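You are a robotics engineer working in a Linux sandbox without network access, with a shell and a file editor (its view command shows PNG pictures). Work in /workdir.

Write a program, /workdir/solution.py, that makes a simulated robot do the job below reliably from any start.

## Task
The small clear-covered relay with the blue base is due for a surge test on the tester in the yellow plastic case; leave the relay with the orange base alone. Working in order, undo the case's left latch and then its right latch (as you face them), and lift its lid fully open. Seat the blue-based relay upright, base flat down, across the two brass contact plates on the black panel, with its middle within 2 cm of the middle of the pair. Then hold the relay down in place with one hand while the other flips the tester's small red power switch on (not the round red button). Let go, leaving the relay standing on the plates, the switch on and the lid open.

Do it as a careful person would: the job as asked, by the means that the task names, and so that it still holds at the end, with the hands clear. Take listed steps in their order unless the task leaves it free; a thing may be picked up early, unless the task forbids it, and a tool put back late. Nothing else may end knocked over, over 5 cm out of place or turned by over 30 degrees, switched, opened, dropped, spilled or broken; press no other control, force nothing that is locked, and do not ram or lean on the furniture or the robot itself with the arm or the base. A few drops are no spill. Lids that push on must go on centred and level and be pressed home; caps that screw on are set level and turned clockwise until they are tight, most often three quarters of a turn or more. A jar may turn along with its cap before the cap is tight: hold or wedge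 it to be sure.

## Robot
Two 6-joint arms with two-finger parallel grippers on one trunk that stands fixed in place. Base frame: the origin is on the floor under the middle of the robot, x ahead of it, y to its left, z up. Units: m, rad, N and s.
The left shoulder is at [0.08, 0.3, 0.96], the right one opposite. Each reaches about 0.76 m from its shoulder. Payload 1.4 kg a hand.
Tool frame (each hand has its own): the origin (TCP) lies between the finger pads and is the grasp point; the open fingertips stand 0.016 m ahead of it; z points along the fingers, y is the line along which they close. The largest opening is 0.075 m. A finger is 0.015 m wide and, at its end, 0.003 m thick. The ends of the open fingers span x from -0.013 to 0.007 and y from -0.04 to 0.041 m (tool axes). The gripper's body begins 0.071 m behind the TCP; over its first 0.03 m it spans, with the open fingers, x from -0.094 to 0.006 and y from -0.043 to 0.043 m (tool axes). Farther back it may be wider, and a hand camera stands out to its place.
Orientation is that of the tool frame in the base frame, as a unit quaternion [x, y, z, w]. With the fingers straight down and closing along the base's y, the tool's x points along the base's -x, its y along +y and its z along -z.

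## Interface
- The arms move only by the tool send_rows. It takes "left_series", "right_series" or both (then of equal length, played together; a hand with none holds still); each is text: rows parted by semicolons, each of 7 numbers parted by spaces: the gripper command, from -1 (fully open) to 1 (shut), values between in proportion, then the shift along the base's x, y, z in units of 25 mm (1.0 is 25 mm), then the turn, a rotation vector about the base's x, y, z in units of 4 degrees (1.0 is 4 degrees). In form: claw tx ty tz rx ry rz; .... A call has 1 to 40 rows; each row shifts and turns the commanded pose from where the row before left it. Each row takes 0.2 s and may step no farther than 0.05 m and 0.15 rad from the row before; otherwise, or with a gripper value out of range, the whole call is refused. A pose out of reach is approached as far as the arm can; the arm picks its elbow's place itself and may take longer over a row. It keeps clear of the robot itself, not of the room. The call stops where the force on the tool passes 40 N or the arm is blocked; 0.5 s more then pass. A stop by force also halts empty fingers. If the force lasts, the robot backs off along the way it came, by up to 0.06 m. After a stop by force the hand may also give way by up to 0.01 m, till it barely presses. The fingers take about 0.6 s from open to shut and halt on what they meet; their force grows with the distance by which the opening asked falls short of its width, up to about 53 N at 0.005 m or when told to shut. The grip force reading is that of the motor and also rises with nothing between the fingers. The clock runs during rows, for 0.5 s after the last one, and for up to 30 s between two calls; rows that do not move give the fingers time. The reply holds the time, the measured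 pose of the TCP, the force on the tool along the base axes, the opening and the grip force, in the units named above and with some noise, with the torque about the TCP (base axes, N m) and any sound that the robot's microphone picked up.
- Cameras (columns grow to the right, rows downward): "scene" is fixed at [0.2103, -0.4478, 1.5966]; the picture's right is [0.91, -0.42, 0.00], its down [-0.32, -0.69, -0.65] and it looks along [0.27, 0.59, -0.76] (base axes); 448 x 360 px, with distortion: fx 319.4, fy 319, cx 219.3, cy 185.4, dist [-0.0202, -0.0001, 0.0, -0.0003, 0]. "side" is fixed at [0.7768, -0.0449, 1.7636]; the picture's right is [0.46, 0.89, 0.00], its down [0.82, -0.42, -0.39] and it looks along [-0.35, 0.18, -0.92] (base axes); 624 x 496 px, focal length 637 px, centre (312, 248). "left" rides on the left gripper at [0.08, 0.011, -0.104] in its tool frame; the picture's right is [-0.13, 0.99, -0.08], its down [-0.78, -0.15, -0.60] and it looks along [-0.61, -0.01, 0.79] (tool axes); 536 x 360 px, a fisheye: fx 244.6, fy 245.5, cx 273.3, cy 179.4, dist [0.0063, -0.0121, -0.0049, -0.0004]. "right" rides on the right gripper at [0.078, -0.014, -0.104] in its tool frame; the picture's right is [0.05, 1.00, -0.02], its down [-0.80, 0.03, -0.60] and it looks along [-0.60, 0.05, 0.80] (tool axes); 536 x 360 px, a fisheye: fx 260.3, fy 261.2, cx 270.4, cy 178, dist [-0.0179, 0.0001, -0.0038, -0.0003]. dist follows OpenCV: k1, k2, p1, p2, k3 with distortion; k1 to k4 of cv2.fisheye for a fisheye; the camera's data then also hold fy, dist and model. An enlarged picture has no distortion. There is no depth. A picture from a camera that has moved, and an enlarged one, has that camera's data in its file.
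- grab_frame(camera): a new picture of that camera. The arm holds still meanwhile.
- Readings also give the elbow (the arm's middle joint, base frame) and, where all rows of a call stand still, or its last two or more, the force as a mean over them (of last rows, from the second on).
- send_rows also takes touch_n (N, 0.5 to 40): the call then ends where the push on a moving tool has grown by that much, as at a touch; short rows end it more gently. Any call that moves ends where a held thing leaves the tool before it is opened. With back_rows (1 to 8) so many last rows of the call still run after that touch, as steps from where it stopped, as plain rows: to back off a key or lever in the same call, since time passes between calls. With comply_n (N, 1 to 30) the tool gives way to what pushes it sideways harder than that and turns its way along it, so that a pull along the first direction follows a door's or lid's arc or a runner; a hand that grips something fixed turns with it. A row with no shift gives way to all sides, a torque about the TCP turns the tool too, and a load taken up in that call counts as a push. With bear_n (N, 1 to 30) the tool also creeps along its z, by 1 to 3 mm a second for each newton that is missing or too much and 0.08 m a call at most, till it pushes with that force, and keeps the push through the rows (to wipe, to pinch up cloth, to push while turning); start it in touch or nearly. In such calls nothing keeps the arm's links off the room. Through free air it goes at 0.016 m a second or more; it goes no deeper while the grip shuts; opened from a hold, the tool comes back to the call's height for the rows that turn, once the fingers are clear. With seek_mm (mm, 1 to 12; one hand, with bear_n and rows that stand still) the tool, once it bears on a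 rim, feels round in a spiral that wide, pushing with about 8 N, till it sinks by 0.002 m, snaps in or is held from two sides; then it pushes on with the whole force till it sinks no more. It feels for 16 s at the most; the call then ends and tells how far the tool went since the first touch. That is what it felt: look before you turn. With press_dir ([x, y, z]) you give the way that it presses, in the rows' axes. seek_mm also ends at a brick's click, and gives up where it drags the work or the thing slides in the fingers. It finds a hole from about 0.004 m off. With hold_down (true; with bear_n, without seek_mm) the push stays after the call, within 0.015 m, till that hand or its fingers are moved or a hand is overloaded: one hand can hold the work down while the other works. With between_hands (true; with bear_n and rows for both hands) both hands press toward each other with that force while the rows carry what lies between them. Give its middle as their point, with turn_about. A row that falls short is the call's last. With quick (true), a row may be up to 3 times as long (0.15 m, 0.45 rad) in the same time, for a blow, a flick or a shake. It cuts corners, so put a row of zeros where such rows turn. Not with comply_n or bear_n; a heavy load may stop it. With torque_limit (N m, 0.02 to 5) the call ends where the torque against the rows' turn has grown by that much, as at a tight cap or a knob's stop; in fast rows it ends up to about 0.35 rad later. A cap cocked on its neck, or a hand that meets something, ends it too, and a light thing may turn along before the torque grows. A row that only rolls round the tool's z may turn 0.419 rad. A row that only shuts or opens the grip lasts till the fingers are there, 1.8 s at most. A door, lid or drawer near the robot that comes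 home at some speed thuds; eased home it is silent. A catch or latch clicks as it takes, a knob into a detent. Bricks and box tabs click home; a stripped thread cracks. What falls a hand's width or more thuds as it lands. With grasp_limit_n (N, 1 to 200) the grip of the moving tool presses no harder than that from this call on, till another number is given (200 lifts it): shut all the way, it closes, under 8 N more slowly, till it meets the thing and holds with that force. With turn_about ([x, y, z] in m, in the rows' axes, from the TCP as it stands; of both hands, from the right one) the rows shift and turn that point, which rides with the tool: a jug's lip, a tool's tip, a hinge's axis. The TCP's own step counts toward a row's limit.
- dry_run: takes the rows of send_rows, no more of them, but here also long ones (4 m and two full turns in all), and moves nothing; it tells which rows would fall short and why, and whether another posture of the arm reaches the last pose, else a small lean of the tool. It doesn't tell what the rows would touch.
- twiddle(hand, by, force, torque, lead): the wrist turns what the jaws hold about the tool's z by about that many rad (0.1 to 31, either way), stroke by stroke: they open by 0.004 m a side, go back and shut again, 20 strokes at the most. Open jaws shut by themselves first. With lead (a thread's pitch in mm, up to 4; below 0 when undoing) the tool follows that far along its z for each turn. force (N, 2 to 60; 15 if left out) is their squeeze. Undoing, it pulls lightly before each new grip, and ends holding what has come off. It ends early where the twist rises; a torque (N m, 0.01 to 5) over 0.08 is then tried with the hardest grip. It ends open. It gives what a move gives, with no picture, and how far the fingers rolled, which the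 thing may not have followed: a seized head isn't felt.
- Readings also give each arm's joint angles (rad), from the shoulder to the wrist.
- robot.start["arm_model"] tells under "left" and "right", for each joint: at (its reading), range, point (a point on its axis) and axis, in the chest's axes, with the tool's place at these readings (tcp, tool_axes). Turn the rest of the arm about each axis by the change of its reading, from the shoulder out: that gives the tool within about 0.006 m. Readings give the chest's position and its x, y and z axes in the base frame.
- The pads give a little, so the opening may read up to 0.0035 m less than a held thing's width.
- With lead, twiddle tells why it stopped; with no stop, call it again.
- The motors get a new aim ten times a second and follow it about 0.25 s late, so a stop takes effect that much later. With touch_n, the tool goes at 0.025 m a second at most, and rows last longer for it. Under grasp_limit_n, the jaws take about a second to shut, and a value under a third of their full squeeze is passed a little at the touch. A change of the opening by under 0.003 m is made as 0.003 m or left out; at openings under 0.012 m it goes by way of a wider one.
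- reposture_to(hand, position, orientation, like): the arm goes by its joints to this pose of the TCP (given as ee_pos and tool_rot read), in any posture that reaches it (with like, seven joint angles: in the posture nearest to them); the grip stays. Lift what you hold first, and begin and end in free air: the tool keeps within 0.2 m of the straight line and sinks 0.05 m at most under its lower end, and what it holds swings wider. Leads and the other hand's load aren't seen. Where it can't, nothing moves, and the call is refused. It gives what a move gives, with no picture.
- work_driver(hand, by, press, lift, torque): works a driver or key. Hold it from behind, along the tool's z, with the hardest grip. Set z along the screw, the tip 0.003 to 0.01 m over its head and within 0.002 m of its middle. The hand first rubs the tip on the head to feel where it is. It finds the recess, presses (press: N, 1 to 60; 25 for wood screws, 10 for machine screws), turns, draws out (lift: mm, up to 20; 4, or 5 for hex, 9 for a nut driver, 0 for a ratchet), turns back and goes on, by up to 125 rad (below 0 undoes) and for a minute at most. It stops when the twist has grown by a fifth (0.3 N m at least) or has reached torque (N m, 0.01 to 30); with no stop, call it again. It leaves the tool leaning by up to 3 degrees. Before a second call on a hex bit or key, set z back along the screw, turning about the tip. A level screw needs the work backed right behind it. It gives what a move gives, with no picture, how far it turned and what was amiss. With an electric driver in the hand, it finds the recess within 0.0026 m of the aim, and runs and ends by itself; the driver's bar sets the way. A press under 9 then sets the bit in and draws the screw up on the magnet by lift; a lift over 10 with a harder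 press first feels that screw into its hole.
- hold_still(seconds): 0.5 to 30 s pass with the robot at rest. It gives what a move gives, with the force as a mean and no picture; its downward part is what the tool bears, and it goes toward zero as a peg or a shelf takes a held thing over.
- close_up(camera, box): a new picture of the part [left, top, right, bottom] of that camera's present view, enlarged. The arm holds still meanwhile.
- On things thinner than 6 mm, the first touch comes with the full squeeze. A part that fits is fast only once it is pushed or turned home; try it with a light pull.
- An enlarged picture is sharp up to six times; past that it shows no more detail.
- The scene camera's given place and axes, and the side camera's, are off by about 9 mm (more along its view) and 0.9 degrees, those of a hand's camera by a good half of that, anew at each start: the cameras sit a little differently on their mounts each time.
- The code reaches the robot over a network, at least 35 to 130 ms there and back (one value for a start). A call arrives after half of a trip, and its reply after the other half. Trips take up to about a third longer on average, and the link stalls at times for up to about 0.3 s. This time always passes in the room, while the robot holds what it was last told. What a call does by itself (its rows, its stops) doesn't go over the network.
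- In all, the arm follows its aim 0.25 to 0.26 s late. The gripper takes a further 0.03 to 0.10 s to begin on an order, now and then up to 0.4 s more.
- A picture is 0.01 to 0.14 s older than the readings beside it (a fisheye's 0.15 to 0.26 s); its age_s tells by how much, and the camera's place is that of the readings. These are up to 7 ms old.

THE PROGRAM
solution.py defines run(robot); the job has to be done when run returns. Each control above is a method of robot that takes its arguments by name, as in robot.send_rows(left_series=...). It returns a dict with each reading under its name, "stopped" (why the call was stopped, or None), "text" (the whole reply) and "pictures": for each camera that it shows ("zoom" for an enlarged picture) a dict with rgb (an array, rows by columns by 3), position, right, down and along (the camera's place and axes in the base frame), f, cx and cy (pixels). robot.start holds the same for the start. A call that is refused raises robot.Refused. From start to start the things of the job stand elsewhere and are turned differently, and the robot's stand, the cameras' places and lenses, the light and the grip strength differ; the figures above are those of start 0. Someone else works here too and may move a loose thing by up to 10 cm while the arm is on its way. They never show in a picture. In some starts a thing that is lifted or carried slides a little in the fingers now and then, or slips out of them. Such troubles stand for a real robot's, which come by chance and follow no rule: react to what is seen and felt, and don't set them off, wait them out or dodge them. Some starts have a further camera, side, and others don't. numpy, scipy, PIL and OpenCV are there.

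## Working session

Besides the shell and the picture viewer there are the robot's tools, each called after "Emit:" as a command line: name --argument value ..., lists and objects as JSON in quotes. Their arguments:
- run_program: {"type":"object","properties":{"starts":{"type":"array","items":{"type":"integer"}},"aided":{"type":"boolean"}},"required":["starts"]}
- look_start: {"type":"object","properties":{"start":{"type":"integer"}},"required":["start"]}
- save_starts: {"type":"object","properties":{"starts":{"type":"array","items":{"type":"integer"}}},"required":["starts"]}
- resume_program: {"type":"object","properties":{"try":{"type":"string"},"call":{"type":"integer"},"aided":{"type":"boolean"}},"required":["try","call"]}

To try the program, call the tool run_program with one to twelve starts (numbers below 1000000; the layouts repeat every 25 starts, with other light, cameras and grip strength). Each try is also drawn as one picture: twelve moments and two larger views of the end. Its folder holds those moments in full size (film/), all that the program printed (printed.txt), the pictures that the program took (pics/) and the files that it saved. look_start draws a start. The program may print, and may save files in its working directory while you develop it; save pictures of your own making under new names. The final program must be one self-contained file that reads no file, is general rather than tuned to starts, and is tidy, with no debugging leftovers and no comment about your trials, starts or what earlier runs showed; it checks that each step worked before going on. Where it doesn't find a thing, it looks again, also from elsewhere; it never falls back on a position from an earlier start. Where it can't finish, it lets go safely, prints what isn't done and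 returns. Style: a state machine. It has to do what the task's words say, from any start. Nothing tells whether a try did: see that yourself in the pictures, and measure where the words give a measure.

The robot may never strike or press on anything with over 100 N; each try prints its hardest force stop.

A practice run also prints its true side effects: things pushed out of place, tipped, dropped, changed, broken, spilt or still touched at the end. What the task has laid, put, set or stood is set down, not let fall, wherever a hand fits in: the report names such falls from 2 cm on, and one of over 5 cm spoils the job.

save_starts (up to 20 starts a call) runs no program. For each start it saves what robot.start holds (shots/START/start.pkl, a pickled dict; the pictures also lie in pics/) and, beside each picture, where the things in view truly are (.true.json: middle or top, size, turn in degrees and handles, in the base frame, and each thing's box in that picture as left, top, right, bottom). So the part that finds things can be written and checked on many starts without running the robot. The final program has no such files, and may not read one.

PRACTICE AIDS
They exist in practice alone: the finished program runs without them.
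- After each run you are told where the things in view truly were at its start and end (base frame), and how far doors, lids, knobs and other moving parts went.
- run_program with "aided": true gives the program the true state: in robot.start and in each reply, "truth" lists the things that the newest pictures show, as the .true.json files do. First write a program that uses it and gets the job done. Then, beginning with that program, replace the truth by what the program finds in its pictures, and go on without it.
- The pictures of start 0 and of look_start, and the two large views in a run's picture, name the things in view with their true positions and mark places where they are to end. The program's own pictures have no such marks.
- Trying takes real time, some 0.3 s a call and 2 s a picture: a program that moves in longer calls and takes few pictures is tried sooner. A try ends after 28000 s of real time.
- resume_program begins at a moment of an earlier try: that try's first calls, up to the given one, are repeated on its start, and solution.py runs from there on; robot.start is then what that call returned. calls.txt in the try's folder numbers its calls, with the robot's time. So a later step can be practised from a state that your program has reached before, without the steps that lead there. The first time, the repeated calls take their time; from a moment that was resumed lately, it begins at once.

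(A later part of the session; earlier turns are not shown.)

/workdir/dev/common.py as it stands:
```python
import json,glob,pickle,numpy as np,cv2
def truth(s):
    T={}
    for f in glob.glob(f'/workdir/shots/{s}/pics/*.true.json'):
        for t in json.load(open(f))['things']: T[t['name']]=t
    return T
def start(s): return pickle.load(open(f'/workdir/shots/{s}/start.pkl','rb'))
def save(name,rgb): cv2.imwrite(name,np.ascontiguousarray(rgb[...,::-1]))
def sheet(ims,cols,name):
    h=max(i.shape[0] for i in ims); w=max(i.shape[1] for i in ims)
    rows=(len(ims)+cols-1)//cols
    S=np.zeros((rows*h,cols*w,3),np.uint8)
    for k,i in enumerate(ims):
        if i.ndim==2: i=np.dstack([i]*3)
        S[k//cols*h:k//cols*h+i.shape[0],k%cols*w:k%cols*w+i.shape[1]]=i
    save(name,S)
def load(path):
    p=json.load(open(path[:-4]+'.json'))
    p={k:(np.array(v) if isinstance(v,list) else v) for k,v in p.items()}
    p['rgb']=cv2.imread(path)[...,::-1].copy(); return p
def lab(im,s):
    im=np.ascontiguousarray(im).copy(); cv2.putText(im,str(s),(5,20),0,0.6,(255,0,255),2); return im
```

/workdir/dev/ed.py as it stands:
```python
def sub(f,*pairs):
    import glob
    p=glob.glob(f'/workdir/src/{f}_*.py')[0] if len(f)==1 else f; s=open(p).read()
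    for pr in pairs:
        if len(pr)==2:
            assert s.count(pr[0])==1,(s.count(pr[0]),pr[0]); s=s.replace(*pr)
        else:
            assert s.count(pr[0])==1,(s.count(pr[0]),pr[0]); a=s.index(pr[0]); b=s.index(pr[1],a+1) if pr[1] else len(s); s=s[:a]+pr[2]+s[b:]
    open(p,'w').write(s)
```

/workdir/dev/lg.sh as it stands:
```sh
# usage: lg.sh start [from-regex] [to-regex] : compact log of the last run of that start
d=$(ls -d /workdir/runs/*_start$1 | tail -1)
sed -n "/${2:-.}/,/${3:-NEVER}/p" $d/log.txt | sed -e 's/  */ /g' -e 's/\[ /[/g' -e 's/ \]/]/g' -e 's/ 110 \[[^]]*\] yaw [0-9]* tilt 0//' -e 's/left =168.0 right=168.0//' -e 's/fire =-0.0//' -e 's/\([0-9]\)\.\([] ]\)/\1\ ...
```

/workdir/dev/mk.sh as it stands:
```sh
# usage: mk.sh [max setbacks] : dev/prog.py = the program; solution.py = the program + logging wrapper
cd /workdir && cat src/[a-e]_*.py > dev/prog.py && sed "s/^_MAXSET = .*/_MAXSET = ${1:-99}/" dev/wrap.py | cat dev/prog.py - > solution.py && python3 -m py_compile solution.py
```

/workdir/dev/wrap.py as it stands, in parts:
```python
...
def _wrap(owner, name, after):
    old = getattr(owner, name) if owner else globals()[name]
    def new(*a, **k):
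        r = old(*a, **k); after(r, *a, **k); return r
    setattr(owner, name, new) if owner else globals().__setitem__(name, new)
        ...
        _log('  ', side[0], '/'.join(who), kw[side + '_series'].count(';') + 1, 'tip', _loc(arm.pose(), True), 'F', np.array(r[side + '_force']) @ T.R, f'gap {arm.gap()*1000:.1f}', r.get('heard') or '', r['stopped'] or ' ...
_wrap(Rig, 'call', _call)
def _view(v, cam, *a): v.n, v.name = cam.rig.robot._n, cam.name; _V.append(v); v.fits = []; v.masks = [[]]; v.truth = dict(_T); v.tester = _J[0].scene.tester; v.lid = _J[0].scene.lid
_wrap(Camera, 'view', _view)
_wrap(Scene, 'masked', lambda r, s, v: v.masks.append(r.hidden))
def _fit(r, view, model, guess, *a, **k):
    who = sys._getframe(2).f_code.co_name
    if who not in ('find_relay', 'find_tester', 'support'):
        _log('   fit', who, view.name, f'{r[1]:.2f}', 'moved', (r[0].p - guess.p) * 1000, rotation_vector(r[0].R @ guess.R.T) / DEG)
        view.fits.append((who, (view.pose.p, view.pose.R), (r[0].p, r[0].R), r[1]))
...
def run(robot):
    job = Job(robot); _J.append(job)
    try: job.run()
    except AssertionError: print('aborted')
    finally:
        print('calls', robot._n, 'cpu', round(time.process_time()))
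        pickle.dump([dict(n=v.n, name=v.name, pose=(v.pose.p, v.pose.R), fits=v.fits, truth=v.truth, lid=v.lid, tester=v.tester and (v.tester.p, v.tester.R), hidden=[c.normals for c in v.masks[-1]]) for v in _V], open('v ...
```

```bash
cd /workdir && sh dev/lg.sh 10 "== SURVEY" | grep -v "feel/nudge\|corr " | cut -c1-190
```

```text
[17] == SURVEY -> LEFT_LATCH cpu 13 t 28 TRUE case [653.9 11.9 745] -60.2 left =0.0 right=0.0 lid=-0.0 24 [75.5 -196.2 29] yaw 9 tilt 0
[18] fit track_tester side 0.90 moved [0.1 0 0] [0 0 -0]
[19] r travel/travel 16 tip [-99.3 -153.7 166.6] h1 t25 y-0 F [-0.3 0.3 0.6] gap 0.0 
[20] fit register right 0.90 moved [-8.4 10.2 -6.9] [1.6 3.2 2]
[20] hasp 0 TRUE case [653.9 11.9 745] -60.2 left =0.0 right=0.0 lid=-0.0 24 [75.5 -196.2 29] yaw 9 tilt 0
[21] r undo_latch/reach 4 tip [-98.6 -130 130.7] h-0 t25 y-0 F [1.7 -9.7 -1.1] gap 0.0 
[22] r reach/settle 1 tip [-99.7 -123 129.4] h0 t25 y-0 F [1.6 -12.1 -1.9] gap 0.0 
[23] r reach/settle 1 tip [-99.6 -124 127.8] h0 t25 y-0 F [-1.2 2.1 1.5] gap 0.0 
[24] r undo_latch/nudge 7 tip [-99.4 -112.4 125.6] h-1 t23 y-0 F [0.3 -10.6 0.3] gap 0.0 
[25] r left_latch/undo_latch 16 tip [-100.5 -114.5 112.6] h1 t24 y0 F [1.9 -9.2 7.1] gap 0.0 
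[26] r undo_latch/grip 3 tip [-100.7 -119.2 115.1] h1 t23 y0 F [-0.5 -4.3 10.3] gap 10.9 
[27] r undo_latch/relax 4 tip [-102.1 -116.9 114.5] h1 t24 y0 F [0.1 -5.5 -2.4] gap 0.0 
[28] r left_latch/undo_latch 19 tip [-87.1 -130.3 29.2] h-0 t44 y-0 F [1.7 -5.7 2.4] gap 0.0 
[29] r left_latch/undo_latch 14 tip [-98.8 -162.5 168.3] h0 t25 y0 F [3.3 -9.1 -2.9] gap 0.0 
[30] fit register right 0.86 moved [-3.5 -4.6 -2.3] [0.5 0.5 -0.8]
[30] hasp 164 TRUE case [653.9 11.9 745] -60.2 left =168.0 right=0.0 lid=-0.0 24 [75.5 -196.2 29] yaw 9 tilt 0
[30] == LEFT_LATCH -> RIGHT_LATCH cpu 17 t 56 TRUE case [653.9 11.9 745] -60.2 left =168.0 right=0.0 lid=-0.0 24 [75.5 -196.2 29] yaw 9 tilt 0
[31] r travel/travel 16 tip [-13.9 -417.3 333.6] h-2 t25 y-91 F [-0.3 3.3 4.9] gap 0.0 
[32] fit track_tester side 0.89 moved [0.6 0.3 0] [0 0 -0.2]
[32] == RIGHT_LATCH -> MAKE_ROOM cpu 18 t 61 TRUE case [653.9 11.9 745] -60.2 left =168.0 right=0.0 lid=-0.0 24 [75.5 -196.2 29] yaw 9 tilt 0
[33] fit track_tester side 0.89 moved [0.6 0.3 0] [0 0 -0.2]
[34] r travel/travel 11 tip [77.6 -214 103] h9 t35 y-81 F [-2.1 -2.6 1.7] gap 56.1 
[35] fit spot right 0.70 moved [-5.7 1.4 -4.6] [0 0 -1.3]
[35] fit look_at_relay right 0.72 moved [0.2 0.2 -0.1] [-1.3 0.7 -0]
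[35] relay [71 -200.2 29] h-62 t180 y98 TRUE case [653.9 11.9 745] -60.2 left =168.0 right=0.0 lid=-0.0 24 [75.5 -196.2 29] yaw 9 tilt 0
[36] r move_relay/reach 4 tip [70.8 -207.2 69.3] h8 t35 y-82 F [0.2 -2 1.4] gap 56.1 
[37] r reach/settle 1 tip [70.3 -208.3 63.8] h8 t35 y-82 F [0.5 -3.8 1.3] gap 56.1 
[38] r move_relay/nudge 3 tip [68.8 -197.2 30.2] h8 t35 y-82 F [-0 -3.7 2.5] gap 56.1 
[39] r move_relay/settle 1 tip [70.3 -192.5 30.9] h8 t35 y-82 F [-0.8 -3.9 2] gap 56.1 
[40] r move_relay/grip 3 tip [70.6 -192.3 31.1] h8 t35 y-83 F [-0.9 -2.5 1.2] gap 34.8 
[41] r move_relay/nudge 4 tip [68.7 -196.7 57.6] h9 t34 y-83 F [-1.4 -5.4 -2.2] gap 34.8 
[42] r travel/travel 6 tip [107.2 -239.3 64.4] h1 t34 y-90 F [1.5 3.3 -0.4] gap 34.8 
[43] r move_relay/settle 1 tip [109.2 -237.2 65] h0 t35 y-90 F [0.8 3.1 0.8] gap 34.8 
[52] r move_relay/grip 3 tip [110.6 -233.3 28.6] h-0 t36 y-90 F [-1.9 -1.3 0.9] gap 55.8 
[53] r move_relay/nudge 6 tip [111.5 -256.9 88.6] h-1 t36 y-90 F [0.9 4.1 -1.6] gap 55.8 
[54] fit spot right 0.73 moved [4.4 0.5 0.5] [0 0 -0.6]
[54] fit look_at_relay right 0.75 moved [0.1 -0 0.1] [-1.3 1.1 -0.3]
[54] relay [111.7 -238.9 29] h-223 t180 y89 TRUE case [653.9 11.9 745] -60.2 left =168.0 right=0.0 lid=-0.0 24 [117.7 -235.3 29] yaw 1 tilt 0
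[54] == MAKE_ROOM -> RIGHT_LATCH cpu 20 t 86 TRUE case [653.9 11.9 745] -60.2 left =168.0 right=0.0 lid=-0.0 24 [117.7 -235.3 29] yaw 1 tilt 0
[55] r travel/travel 11 tip [-13.5 -418.5 331] h-1 t25 y-92 F [1.4 1.5 0.5] gap 55.8 
[56] fit track_tester side 0.89 moved [0.6 0.3 0] [0 0 -0.2]
[57] r travel/travel 15 tip [92.9 -154.5 169.1] h-0 t25 y-180 F [-5.1 -8.6 -0.9] gap 0.0 
[58] fit register right 0.88 moved [-15.8 -5.4 -11.7] [-2.6 5.3 -1]
[58] hasp 0 TRUE case [653.9 11.9 745] -60.2 left =168.0 right=0.0 lid=-0.0 24 [117.7 -235.3 29] yaw 1 tilt 0
[59] r undo_latch/reach 4 tip [97.9 -127.9 133.9] h-0 t26 y-180 F [-2.4 -8.3 -1.5] gap 0.0 
[60] r reach/settle 1 tip [98.1 -126 127.3] h0 t25 y-180 F [-2.4 -7.8 -1.4] gap 0.0 
[61] r undo_latch/nudge 7 tip [91.4 -119.3 132.6] h4 t22 y-180 F [-2.6 -13.8 2.7] gap 0.0 
[62] r right_latch/undo_latch 15 tip [101.8 -115.8 114.6] h-5 t25 y179 F [4 4.2 8.7] gap 0.0 
[63] r undo_latch/grip 3 tip [101.1 -121 116.5] h-6 t24 y179 F [2.1 -3 8.1] gap 10.2 
[64] r undo_latch/relax 4 tip [101.7 -117.8 116] h-6 t25 y179 F [2 3.8 0.3] gap 0.2 
[65] r right_latch/undo_latch 19 tip [85.4 -134.4 29.1] h0 t33 y180 F [-1.8 -8.8 2.7] gap 0.2 
[66] r right_latch/undo_latch 15 tip [93.4 -160.5 162.4] h1 t25 y180 F [1 4.6 0.5] gap 0.3 
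[67] fit register right 0.88 moved [-1.8 -0.9 0.1] [-0.4 0.1 0.3]
[67] hasp 168 TRUE case [655.2 12.5 745] -60.0  lid=-0.0 24 [116.4 -237.2 29] yaw 1 tilt 0
[67] == RIGHT_LATCH -> OPEN_LID cpu 24 t 114 TRUE case [655.2 12.5 745] -60.0  lid=-0.0 24 [116.4 -237.2 29] yaw 1 tilt 0
[68] r travel/travel 15 tip [-14.1 -414.4 334.8] h-1 t25 y-92 F [0.5 2.3 2.2] gap 0.3 
[69] fit track_tester side 0.89 moved [1.2 0.6 0] [0 0 0]
[70] l travel/travel 12 tip [-99 -167.8 124.1] h-10 t59 y-101 F [-4.4 -1.3 2] gap 39.9 
[71] fit register left 0.88 moved [4.8 6.1 2.1] [1.4 -0.6 0.6]
[72] l open_lid/reach 5 tip [-98.5 -119.6 107.1] h-10 t60 y-100 F [-7.1 -2 0.9] gap 39.9 
[73] l reach/settle 1 tip [-97.4 -119.3 105.9] h-10 t60 y-100 F [-5.5 -1.8 0.9] gap 39.9 
[74] l open_lid/nudge 1 tip [-96.1 -117 104.4] h-11 t60 y-101 F [-4.5 -2.8 0.7] gap 39.9 
[75] l open_lid/grip 3 tip [-100.1 -115.9 102.7] h-9 t60 y-101 F [-5.4 -3.8 1.1] gap 16.7 
[76] l <module>/open_lid 40 tip [-90.4 143 334.8] h-11 t89 y-79 F [-2.1 -3.2 -0.9] gap 15.5 
[77] l open_lid/grip 3 tip [-89.6 142.2 334.7] h-11 t89 y-75 F [-0.5 -1 -0.4] gap 40.5 
[78] l open_lid/nudge 5 tip [-101.2 116.8 365.5] h-10 t90 y25 F [5.2 5.1 0.4] gap 40.5 
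[79] l travel/travel 13 tip [-168.2 -69.8 200] h-51 t30 y-142 F [-0.3 -0.9 -1.2] gap 75.0 
[80] fit <genexpr> left 0.85 moved [3.1 1.8 -3.9] [-1.1 1.7 -2.7]
[80] fit <genexpr> left 0.84 moved [3.3 1.4 -3.9] [-1.4 1.3 -2.8]
[80] lid 106 TRUE case [664 15.3 745] -63.3  lid=105.0 24 [128.7 -239.2 29] yaw 4 tilt 0 power=-18.0 
[80] == OPEN_LID -> SEAT_RELAY cpu 32 t 143 TRUE case [664 15.3 745] -63.3  lid=105.0 24 [128.7 -239.2 29] yaw 4 tilt 0 power=-18.0 
[81] l travel/travel 9 tip [-331.2 -229.6 335.6] h-55 t26 y-145 F [-1.8 -0.6 -0.9] gap 75.0 
[82] fit track_tester side 0.88 moved [9.2 3.3 0] [0 0 -3.1]
[83] r travel/travel 17 tip [95.2 -244.1 92.3] h-87 t55 y-178 F [1.6 -4.3 1.1] gap 55.9 
[84] fit spot right 0.50 moved [3.1 -6.3 3.4] [-0 -0 7.5]
[84] find_relay right blue 0.48 [131.1 -242.2 32.1] h-90 t180 y100
[84] find_relay right blue 0.14 [147.6 -239 19.3] h-78 t90 y102
[84] fit look_at_relay right 0.69 moved [0.4 -0.7 -0.4] [-2 1.4 -2.3]
[84] relay [131.9 -242.2 29] h-66 t180 y98 TRUE case [664 15.3 745] -63.3  lid=105.0 24 [128.7 -239.2 29] yaw 4 tilt 0 power=-18.0 
[85] r move_relay/reach 4 tip [118.7 -243.3 60.5] h-82 t55 y-173 F [-1.2 4 0.1] gap 55.9 
[86] r reach/settle 1 tip [123 -245.4 60.2] h-83 t55 y-172 F [1.8 -6.9 0.4] gap 55.9 
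[87] r move_relay/nudge 3 tip [143 -237.5 40.7] h-82 t55 y-174 F [-1.4 3.8 0.7] gap 55.9 
[88] r move_relay/settle 1 tip [142.1 -242.3 34.3] h-82 t55 y-173 F [-0.6 -3.7 2.1] gap 55.9 
[89] r move_relay/grip 3 tip [142.1 -243.2 33.7] h-82 t55 y-172 F [0.6 -3.5 1.3] gap 34.7 
[90] r move_relay/nudge 4 tip [141.8 -249.9 58.6] h-84 t55 y-169 F [-0.6 0.9 -3.3] gap 34.7 
[91] r travel/travel 25 tip [68.6 1.7 148.6] h1 t54 y-91 F [-2.3 -14.8 -2.5] gap 34.7 
[92] fit register right 0.76 moved [-23.3 11.6 5.9] [3.4 3.3 4.6]
[93] r move_relay/settle 1 tip [77.6 13.8 157.6] h-4 t56 y-89 F [-0.6 3.1 -0.7] gap 34.7 
[94] r move_relay/settle 1 tip [76.6 9.9 142.6] h-2 t55 y-90 F [0.4 8.6 0.2] gap 34.7 
[95] r move_relay/settle 1 tip [75.5 10.6 153.9] h-1 t55 y-90 F [-0.1 5.2 -0.2] gap 34.7 
[99] r move_relay/grip 3 tip [76.2 14.3 141.5] h-1 t56 y-90 F [-0.3 -3.9 -0.1] gap 55.8 
[100] r move_relay/nudge 6 tip [79 -20.8 190.4] h-1 t56 y-90 F [1.7 11 0.9] gap 55.8 
[101] fit register right 0.81 moved [3.6 -1.9 -3.6] [0.2 0.7 -0.6]
[102] fit spot right 0.64 moved [-0.6 -13.3 -1.7] [-0 0 -4.1]
[102] fit look_at_relay right 0.65 moved [0 -0 -0] [0.1 -0 -0.1]
[102] relay [86.7 -6.5 113] h56 t180 y176 TRUE case [664 15.3 745] -63.3  lid=105.0 24 [83.4 -6.1 113] yaw 86 tilt 0 power=-18.0 
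[102] == SEAT_RELAY -> SEAT_RELAY cpu 49 t 190 TRUE case [664 15.3 745] -63.3  lid=105.0 24 [83.4 -6.1 113] yaw 86 tilt 0 power=-18.0 
[103] r travel/travel 13 tip [7.2 -424.8 333.1] h1 t26 y-88 F [2.4 2.4 0.7] gap 55.8 
[104] fit track_tester side 0.89 moved [0 0 0] [0 0 -0]
[104] == SEAT_RELAY -> BRING_NEAR cpu 49 t 197 TRUE case [664 15.3 745] -63.3  lid=105.0 24 [83.4 -6.1 113] yaw 86 tilt 0 power=-18.0 
[105] fit track_tester side 0.89 moved [0 0 0] [0 0 -0]
[106] r travel/travel 16 tip [0.4 -184.3 110.9] h0 t40 y-0 F [0.2 0.8 2.7] gap 35.7 
[107] fit register right 0.82 moved [-7.6 4.5 -10.1] [1.1 2.9 2.6]
[108] r slide_tester/reach 5 tip [-1.5 -160.3 73.1] h-0 t40 y-0 F [1.1 -7.5 1.7] gap 35.7 
[109] r reach/settle 1 tip [-1.2 -155.2 72] h-0 t40 y-0 F [0 -3.5 1.1] gap 35.7 
[110] r slide_tester/nudge 3 tip [-1.5 -137.6 53.5] h-0 t40 y-0 F [-0.5 -8.1 2.6] gap 35.7 
[111] r slide_tester/grip 3 tip [-2.1 -138.6 52.3] h1 t39 y0 F [-0.9 -2.8 0.6] gap 15.8 
[112] r bring_near/slide_tester 15 tip [-3.1 -155.1 50.3] h1 t40 y1 F [-1 9 0] gap 15.8 
[113] r bring_near/slide_tester 4 tip [-2.3 -175.8 50.1] h1 t40 y1 F [-0.7 9.2 1.7] gap 15.8 
[114] r slide_tester/relax 6 tip [-3.3 -172.8 52.1] h1 t40 y1 F [0.8 0.7 0.6] gap 15.8 
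[115] r slide_tester/grip 3 tip [-3.3 -174.9 50.5] h1 t40 y1 F [0.8 -0.2 -0.9] gap 33.8 
[116] r slide_tester/nudge 6 tip [-2.5 -219.1 103.7] h2 t40 y1 F [0.4 5.9 -2] gap 33.8 
[116] == BRING_NEAR -> SEAT_RELAY cpu 53 t 219 TRUE case [634.4 -0.4 745] -63.0  lid=105.0 24 [83.1 -5.8 113] yaw 86 tilt 0 power=-18.0 
[117] r travel/travel 16 tip [6.5 -394 328.9] h1 t25 y-88 F [-1 0.5 -2.3] gap 33.8 
[118] fit track_tester side 0.89 moved [1.3 -1.2 0] [0 0 0.2]
[119] r travel/travel 13 tip [80.9 -35.2 181.1] h-4 t50 y-94 F [0.4 3.5 0.1] gap 55.8 
[120] fit register right 0.80 moved [-0.3 -9.1 -2.3] [-2.3 2.4 -2.3]
[121] fit spot right 0.62 moved [-5.4 1.7 -2] [0 -0 0.2]
[121] fit look_at_relay right 0.61 moved [0 -0 -0] [0 0.4 0.1]
[121] relay [82.7 -10.6 113] h-31 t180 y176 TRUE case [634.4 -0.4 745] -63.0  lid=105.0 24 [83.1 -5.8 113] yaw 86 tilt 0 power=-18.0 
[122] r move_relay/reach 3 tip [81.8 -19.4 152.4] h-4 t51 y-94 F [-2.4 -14.8 -2.1] gap 55.8 
[123] r reach/settle 1 tip [81.7 -19.7 148.1] h-4 t50 y-94 F [-2.1 -13.3 -1] gap 55.8 
[124] r move_relay/nudge 3 tip [82.5 -5.6 116.8] h-4 t50 y-94 F [-2 -11.9 -0.2] gap 55.8 
[125] r move_relay/settle 1 tip [82.7 -0.9 118.9] h-4 t50 y-94 F [-1.5 -9.5 -0.4] gap 55.8 
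[126] r move_relay/grip 3 tip [83.2 2.3 119.6] h-4 t51 y-94 F [-0.3 4.6 1.5] gap 34.8 
[127] r move_relay/nudge 4 tip [80.9 -1.8 151.8] h-4 t49 y-94 F [-2.6 -18.2 -1.8] gap 34.8 
[128] r travel/travel 6 tip [70 5 153.3] h0 t49 y-91 F [-2.6 -14.9 -2.7] gap 34.8 
[129] fit register right 0.77 moved [-11.7 7 7.8] [-0.1 -0.3 0.9]
[130] r move_relay/settle 1 tip [81 7.4 134] h-0 t48 y-91 F [2.1 14.9 0.1] gap 34.8 
[131] r move_relay/settle 2 tip [77 11 150.1] h-0 t49 y-91 F [2.7 15.9 -0.3] gap 34.8 
[141] r move_relay/grip 3 tip [75.6 10.1 113.5] h-0 t50 y-91 F [-0.4 -0.5 -1.1] gap 55.8 
[142] r move_relay/nudge 6 tip [77 -17.2 176.8] h-0 t51 y-90 F [2.5 13.7 0.6] gap 55.8 
[143] fit register right 0.81 moved [5 -7.4 -6.2] [-0.1 0.8 -0.6]
[144] fit spot right 0.63 moved [-3.1 3.2 0.3] [-0 0 -0.7]
[144] fit look_at_relay right 0.62 moved [-0.1 -0 0] [0 0.1 -0]
[144] relay [70.8 -1.4 113] h-194 t180 y179 TRUE case [634.4 -0.4 745] -63.0  lid=105.0 24 [70.6 -1.6 113] yaw 89 tilt 0 power=-18.0 
[144] == SEAT_RELAY -> SWITCH_ON cpu 65 t 257 TRUE case [634.4 -0.4 745] -63.0  lid=105.0 24 [70.6 -1.6 113] yaw 89 tilt 0 power=-18.0 
[145] r travel/travel 13 tip [10.5 -390.9 333.5] h1 t25 y-89 F [1.8 4.8 5] gap 55.8 
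[146] fit track_tester side 0.89 moved [1.3 -1.2 0] [0 0 0.2]
[147] l travel/travel 11 tip [-103.8 -75.8 139.2] h-0 t50 y-90 F [0.9 0.2 0.2] gap 0.0 
[148] fit register left 0.69 moved [1.6 -1.2 0.2] [-0.2 -0.3 0.5]
[149] fit <genexpr> left 0.72 moved [1.2 1.6 -0.3] [0 0 0]
[149] fit <genexpr> left 0.63 moved [0 0.6 -2.9] [0 0 0]
[150] r travel/travel 13 tip [65.6 -35.6 173.3] h-5 t55 y-94 F [-0.8 -6.8 0] gap 0.0 
[151] fit register right 0.82 moved [3.9 -3.3 -3.3] [-0.4 -0.2 -0.5]
[152] fit spot right 0.58 moved [-1.7 -0.6 0.6] [-0 0 -0.1]
[152] fit look_at_relay right 0.57 moved [0.1 0.1 -0.1] [0.4 -0.1 0.4]
[152] relay [70.5 -3 113] h-114 t180 y179 TRUE case [634.4 -0.4 745] -63.0  lid=105.0 24 [70.6 -1.6 113] yaw 89 tilt 0 power=-18.0 
[153] r hold_down/reach 3 tip [67.1 -4.1 176.7] h-5 t56 y-94 F [-1.9 -9.3 -1.5] gap 0.0 
[154] r reach/settle 1 tip [69.8 -3.1 172.4] h-5 t55 y-95 F [0.6 3 0.9] gap 0.0 
[161] r switch_on/hold_down 15 tip [71.9 -0.7 144.9] h-5 t56 y-95 F [-1.2 -4.2 8] gap 0.0 
[162] l flip/reach 4 tip [-98.9 -62.4 107.9] h-0 t50 y-89 F [-4.7 -2.2 2.6] gap 0.0 
[163] l reach/settle 1 tip [-101 -61.6 99.3] h0 t50 y-90 F [-5.2 -3.3 0.5] gap 0.0 
[169] l switch_on/flip 1 tip [-99.8 -48.9 97.1] h-0 t49 y-91 F [-0.7 -2.1 0] gap 0.0 
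[170] l switch_on/flip 1 tip [-100.1 -48.1 96.2] h-0 t49 y-91 F [-3 -6.1 -0.5] gap 0.0 
[171] l switch_on/flip 1 tip [-104.1 -35.1 101.6] h1 t51 y-88 F [2.4 -4.1 1.4] gap 0.0 click 
[172] l flip/relax 2 tip [-102.5 -36.9 100.7] h1 t51 y-88 F [3.2 0.8 0.5] gap 0.0 
[173] l <module>/switch_on 6 tip [-104.5 -74.8 125.3] h1 t49 y-91 F [-6.9 -1 -1] gap 0.0 
[174] fit register left 0.70 moved [-1.8 -2.3 0.3] [0.2 0.2 -0.3]
[175] fit <genexpr> left 0.49 moved [0.7 2 2.2] [0 0 0]
[175] fit <genexpr> left 0.72 moved [1.1 2.1 0.4] [0 0 0]
[176] r switch_on/relax 7 tip [71.6 2.3 147.7] h-5 t58 y-96 F [0.1 -0.9 -1.2] gap 0.0 
[177] r <module>/switch_on 4 tip [67.7 -31.1 167.1] h-5 t56 y-96 F [1 8.7 0.2] gap 0.0 
[177] == SWITCH_ON -> PUT_BACK cpu 75 t 305 TRUE case [634.2 0 745] -63.2  lid=105.0 24 [71 -1.4 113] yaw 89 tilt 0 power=18.0 
[178] l travel/travel 11 tip [-309.8 -227.8 336.3] h-53 t26 y-144 F [3.5 0.5 3.8] gap 0.0 
[179] r travel/travel 13 tip [9.5 -394.3 334.6] h1 t25 y-89 F [1.1 2.4 2.8] gap 0.0 
[180] fit track_tester side 0.89 moved [1.6 -1 0] [0 0 0.1]
[181] r travel/travel 16 tip [-0.4 -185.3 112.9] h0 t40 y-0 F [1 -0.6 1.2] gap 34.0 
[182] fit register right 0.82 moved [-14.7 13.1 -9.1] [0.8 3.4 3.3]
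[183] r slide_tester/reach 4 tip [-2 -157.7 75.6] h-0 t40 y-1 F [-0.2 -3.7 0.9] gap 34.0 
[184] r reach/settle 1 tip [-0.4 -155.4 71.9] h0 t40 y-0 F [-0.1 -5.7 1.2] gap 34.0 
[185] r slide_tester/nudge 3 tip [0.5 -142.1 51.9] h0 t40 y-0 F [0 -4.4 2.6] gap 34.0 
[186] r slide_tester/grip 3 tip [0.3 -139.4 53.9] h0 t40 y0 F [-0.2 -3.6 1] gap 15.8 
[187] r put_back/slide_tester 7 tip [0.1 -131.3 53.9] h0 t39 y-0 F [-0.3 -14.2 4.2] gap 15.8 
[188] r put_back/slide_tester 3 tip [0.3 -118.2 54] h0 t39 y0 F [-0.8 -12.6 3.6] gap 15.8 
[189] r put_back/slide_tester 2 tip [0.1 -111.4 54.4] h0 t40 y0 F [0.2 -10.6 0.9] gap 15.8 
[190] r put_back/slide_tester 1 tip [0.2 -111.2 54.2] h0 t40 y0 F [-0.1 -13.5 2.1] gap 15.8 
[191] r put_back/slide_tester 1 tip [0.1 -111.1 54.4] h1 t40 y0 F [-1.5 -11.5 2.5] gap 15.8 
[192] r put_back/slide_tester 1 tip [0.3 -111 54.5] h0 t40 y0 F [-1.2 -11.9 2.9] gap 15.8 
[193] r slide_tester/relax 5 tip [0.5 -112.8 53.7] h0 t40 y0 F [-0.1 -4.4 1.1] gap 15.8 
[194] r slide_tester/grip 3 tip [-0.1 -111.4 55] h0 t40 y0 F [-0.7 2 -0.2] gap 33.8 
[195] r slide_tester/nudge 6 tip [-0.8 -153.7 107.4] h1 t40 y0 F [0.2 4.5 -1.9] gap 33.8 
[195] == PUT_BACK -> PUT_BACK cpu 78 t 334 TRUE case [658.5 11.4 745] -62.8  lid=105.0 24 [70.3 -1.8 113] yaw 89 tilt 0 power=18.0 
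[196] r travel/travel 16 tip [7 -420.6 331.4] h1 t25 y-88 F [-0.2 1.4 -1.6] gap 33.8 
[197] fit track_tester side 0.89 moved [1.3 -0.6 0] [0 0 0.3]
[197] == PUT_BACK -> CHECK cpu 78 t 337 TRUE case [658.5 11.4 745] -62.8  lid=105.0 24 [70.3 -1.8 113] yaw 89 tilt 0 power=18.0 
[198] fit track_tester side 0.89 moved [1.3 -0.6 0] [0 0 0.3]
[199] r travel/travel 11 tip [69 -157.4 134.3] h-5 t30 y-95 F [-0 -1.2 0.2] gap 74.6 
[200] fit register right 0.76 moved [-3.9 -12.3 -8] [-3.1 2.7 -2]
[201] find_relay right blue 0.53 [71.1 -4.1 113.8] h-90 t180 y88
[202] r travel/travel 11 tip [7.4 -419.1 334.6] h2 t25 y-89 F [1.1 2.9 2.3] gap 74.6 
[202] == CHECK -> DONE cpu 82 t 347 TRUE case [658.5 11.4 745] -62.8  lid=105.0 24 [70.3 -1.8 113] yaw 89 tilt 0 power=18.0 
```

```bash
cd /workdir && sh dev/lg.sh 10 "^.91" "^.100" | cut -c1-150; cd dev && python3 - <<'E'
from ed import sub
sub('wrap.py',("_wrap(Rig, 'call', _call)","""_wrap(Rig, 'call', _call)
_Q = []
def _rows(r, rig, control, **kw):
    if control == 'send_rows':
        side = 'left' if 'left_series' in kw else 'right'; arm = getattr(_J[0].scene, side)
        _Q.append(dict(n=rig.robot._n, side=side, rows=kw[side + '_series'], who=[f.name for f in traceback.extract_stack()][-8:], aim=(arm.aim.p, arm.aim.R), foot=arm.foot, load=len(arm.load),
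                       **{k: r[side + '_' + k] for k in ('ee_pos', 'tool_rot', 'force', 'wrist_torque', 'joint angles')}, stopped=r['stopped'], t=r['t']))
_wrap(Rig, 'call', _rows)"""),("        pickle.dump([dict(n=v.n","        pickle.dump(_Q, open('rows.pkl', 'wb'))\n        pickle.dump([dict(n=v.n"))
E
python3 -c "
from common import *
print([k for k in start(0)])"; sh mk.sh 3
```

```text
[91] r travel/travel 25 tip [68.6 1.7 148.6] h1 t54 y-91 F [-2.3 -14.8 -2.5] gap 34.7 
[92] fit register right 0.76 moved [-23.3 11.6 5.9] [3.4 3.3 4.6]
[92] corr r [8.4 -5.3 0.6] offset [3.6 -1.2 -0.5] skew [1.9 -2.4 0.2]
[93] r move_relay/settle 1 tip [77.6 13.8 157.6] h-4 t56 y-89 F [-0.6 3.1 -0.7] gap 34.7 
[94] r move_relay/settle 1 tip [76.6 9.9 142.6] h-2 t55 y-90 F [0.4 8.6 0.2] gap 34.7 
[95] r move_relay/settle 1 tip [75.5 10.6 153.9] h-1 t55 y-90 F [-0.1 5.2 -0.2] gap 34.7 
[96] r feel/nudge 2 tip [77.7 7.3 129.9] h-1 t54 y-90 F [-2.2 -9.5 -1.9] gap 34.7 
[97] r feel/nudge 1 tip [76.3 8.1 130.1] h-1 t54 y-90 F [0.2 -4 -1] gap 34.7 
[98] r feel/nudge 1 tip [76.4 10 131.5] h-1 t55 y-90 F [0.4 0.1 0.1] gap 34.7 
[99] r move_relay/grip 3 tip [76.2 14.3 141.5] h-1 t56 y-90 F [-0.3 -3.9 -0.1] gap 55.8 
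[100] r move_relay/nudge 6 tip [79 -20.8 190.4] h-1 t56 y-90 F [1.7 11 0.9] gap 55.8 
['stopped', 'text', 't', 'left_ee_pos', 'left_tool_rot', 'left_force', 'left_wrist_torque', 'left_opening', 'left_gripper_force', 'left_joint angles', 'left_elbow', 'right_ee_pos', 'right_tool_rot', 'right_force', 'right_wrist_torque', 'right_opening', 'right_gripper_force', 'right_joint angles', 'right_elbow', 'chest position', 'chest axes', 'pictures', 'arm_model']
```

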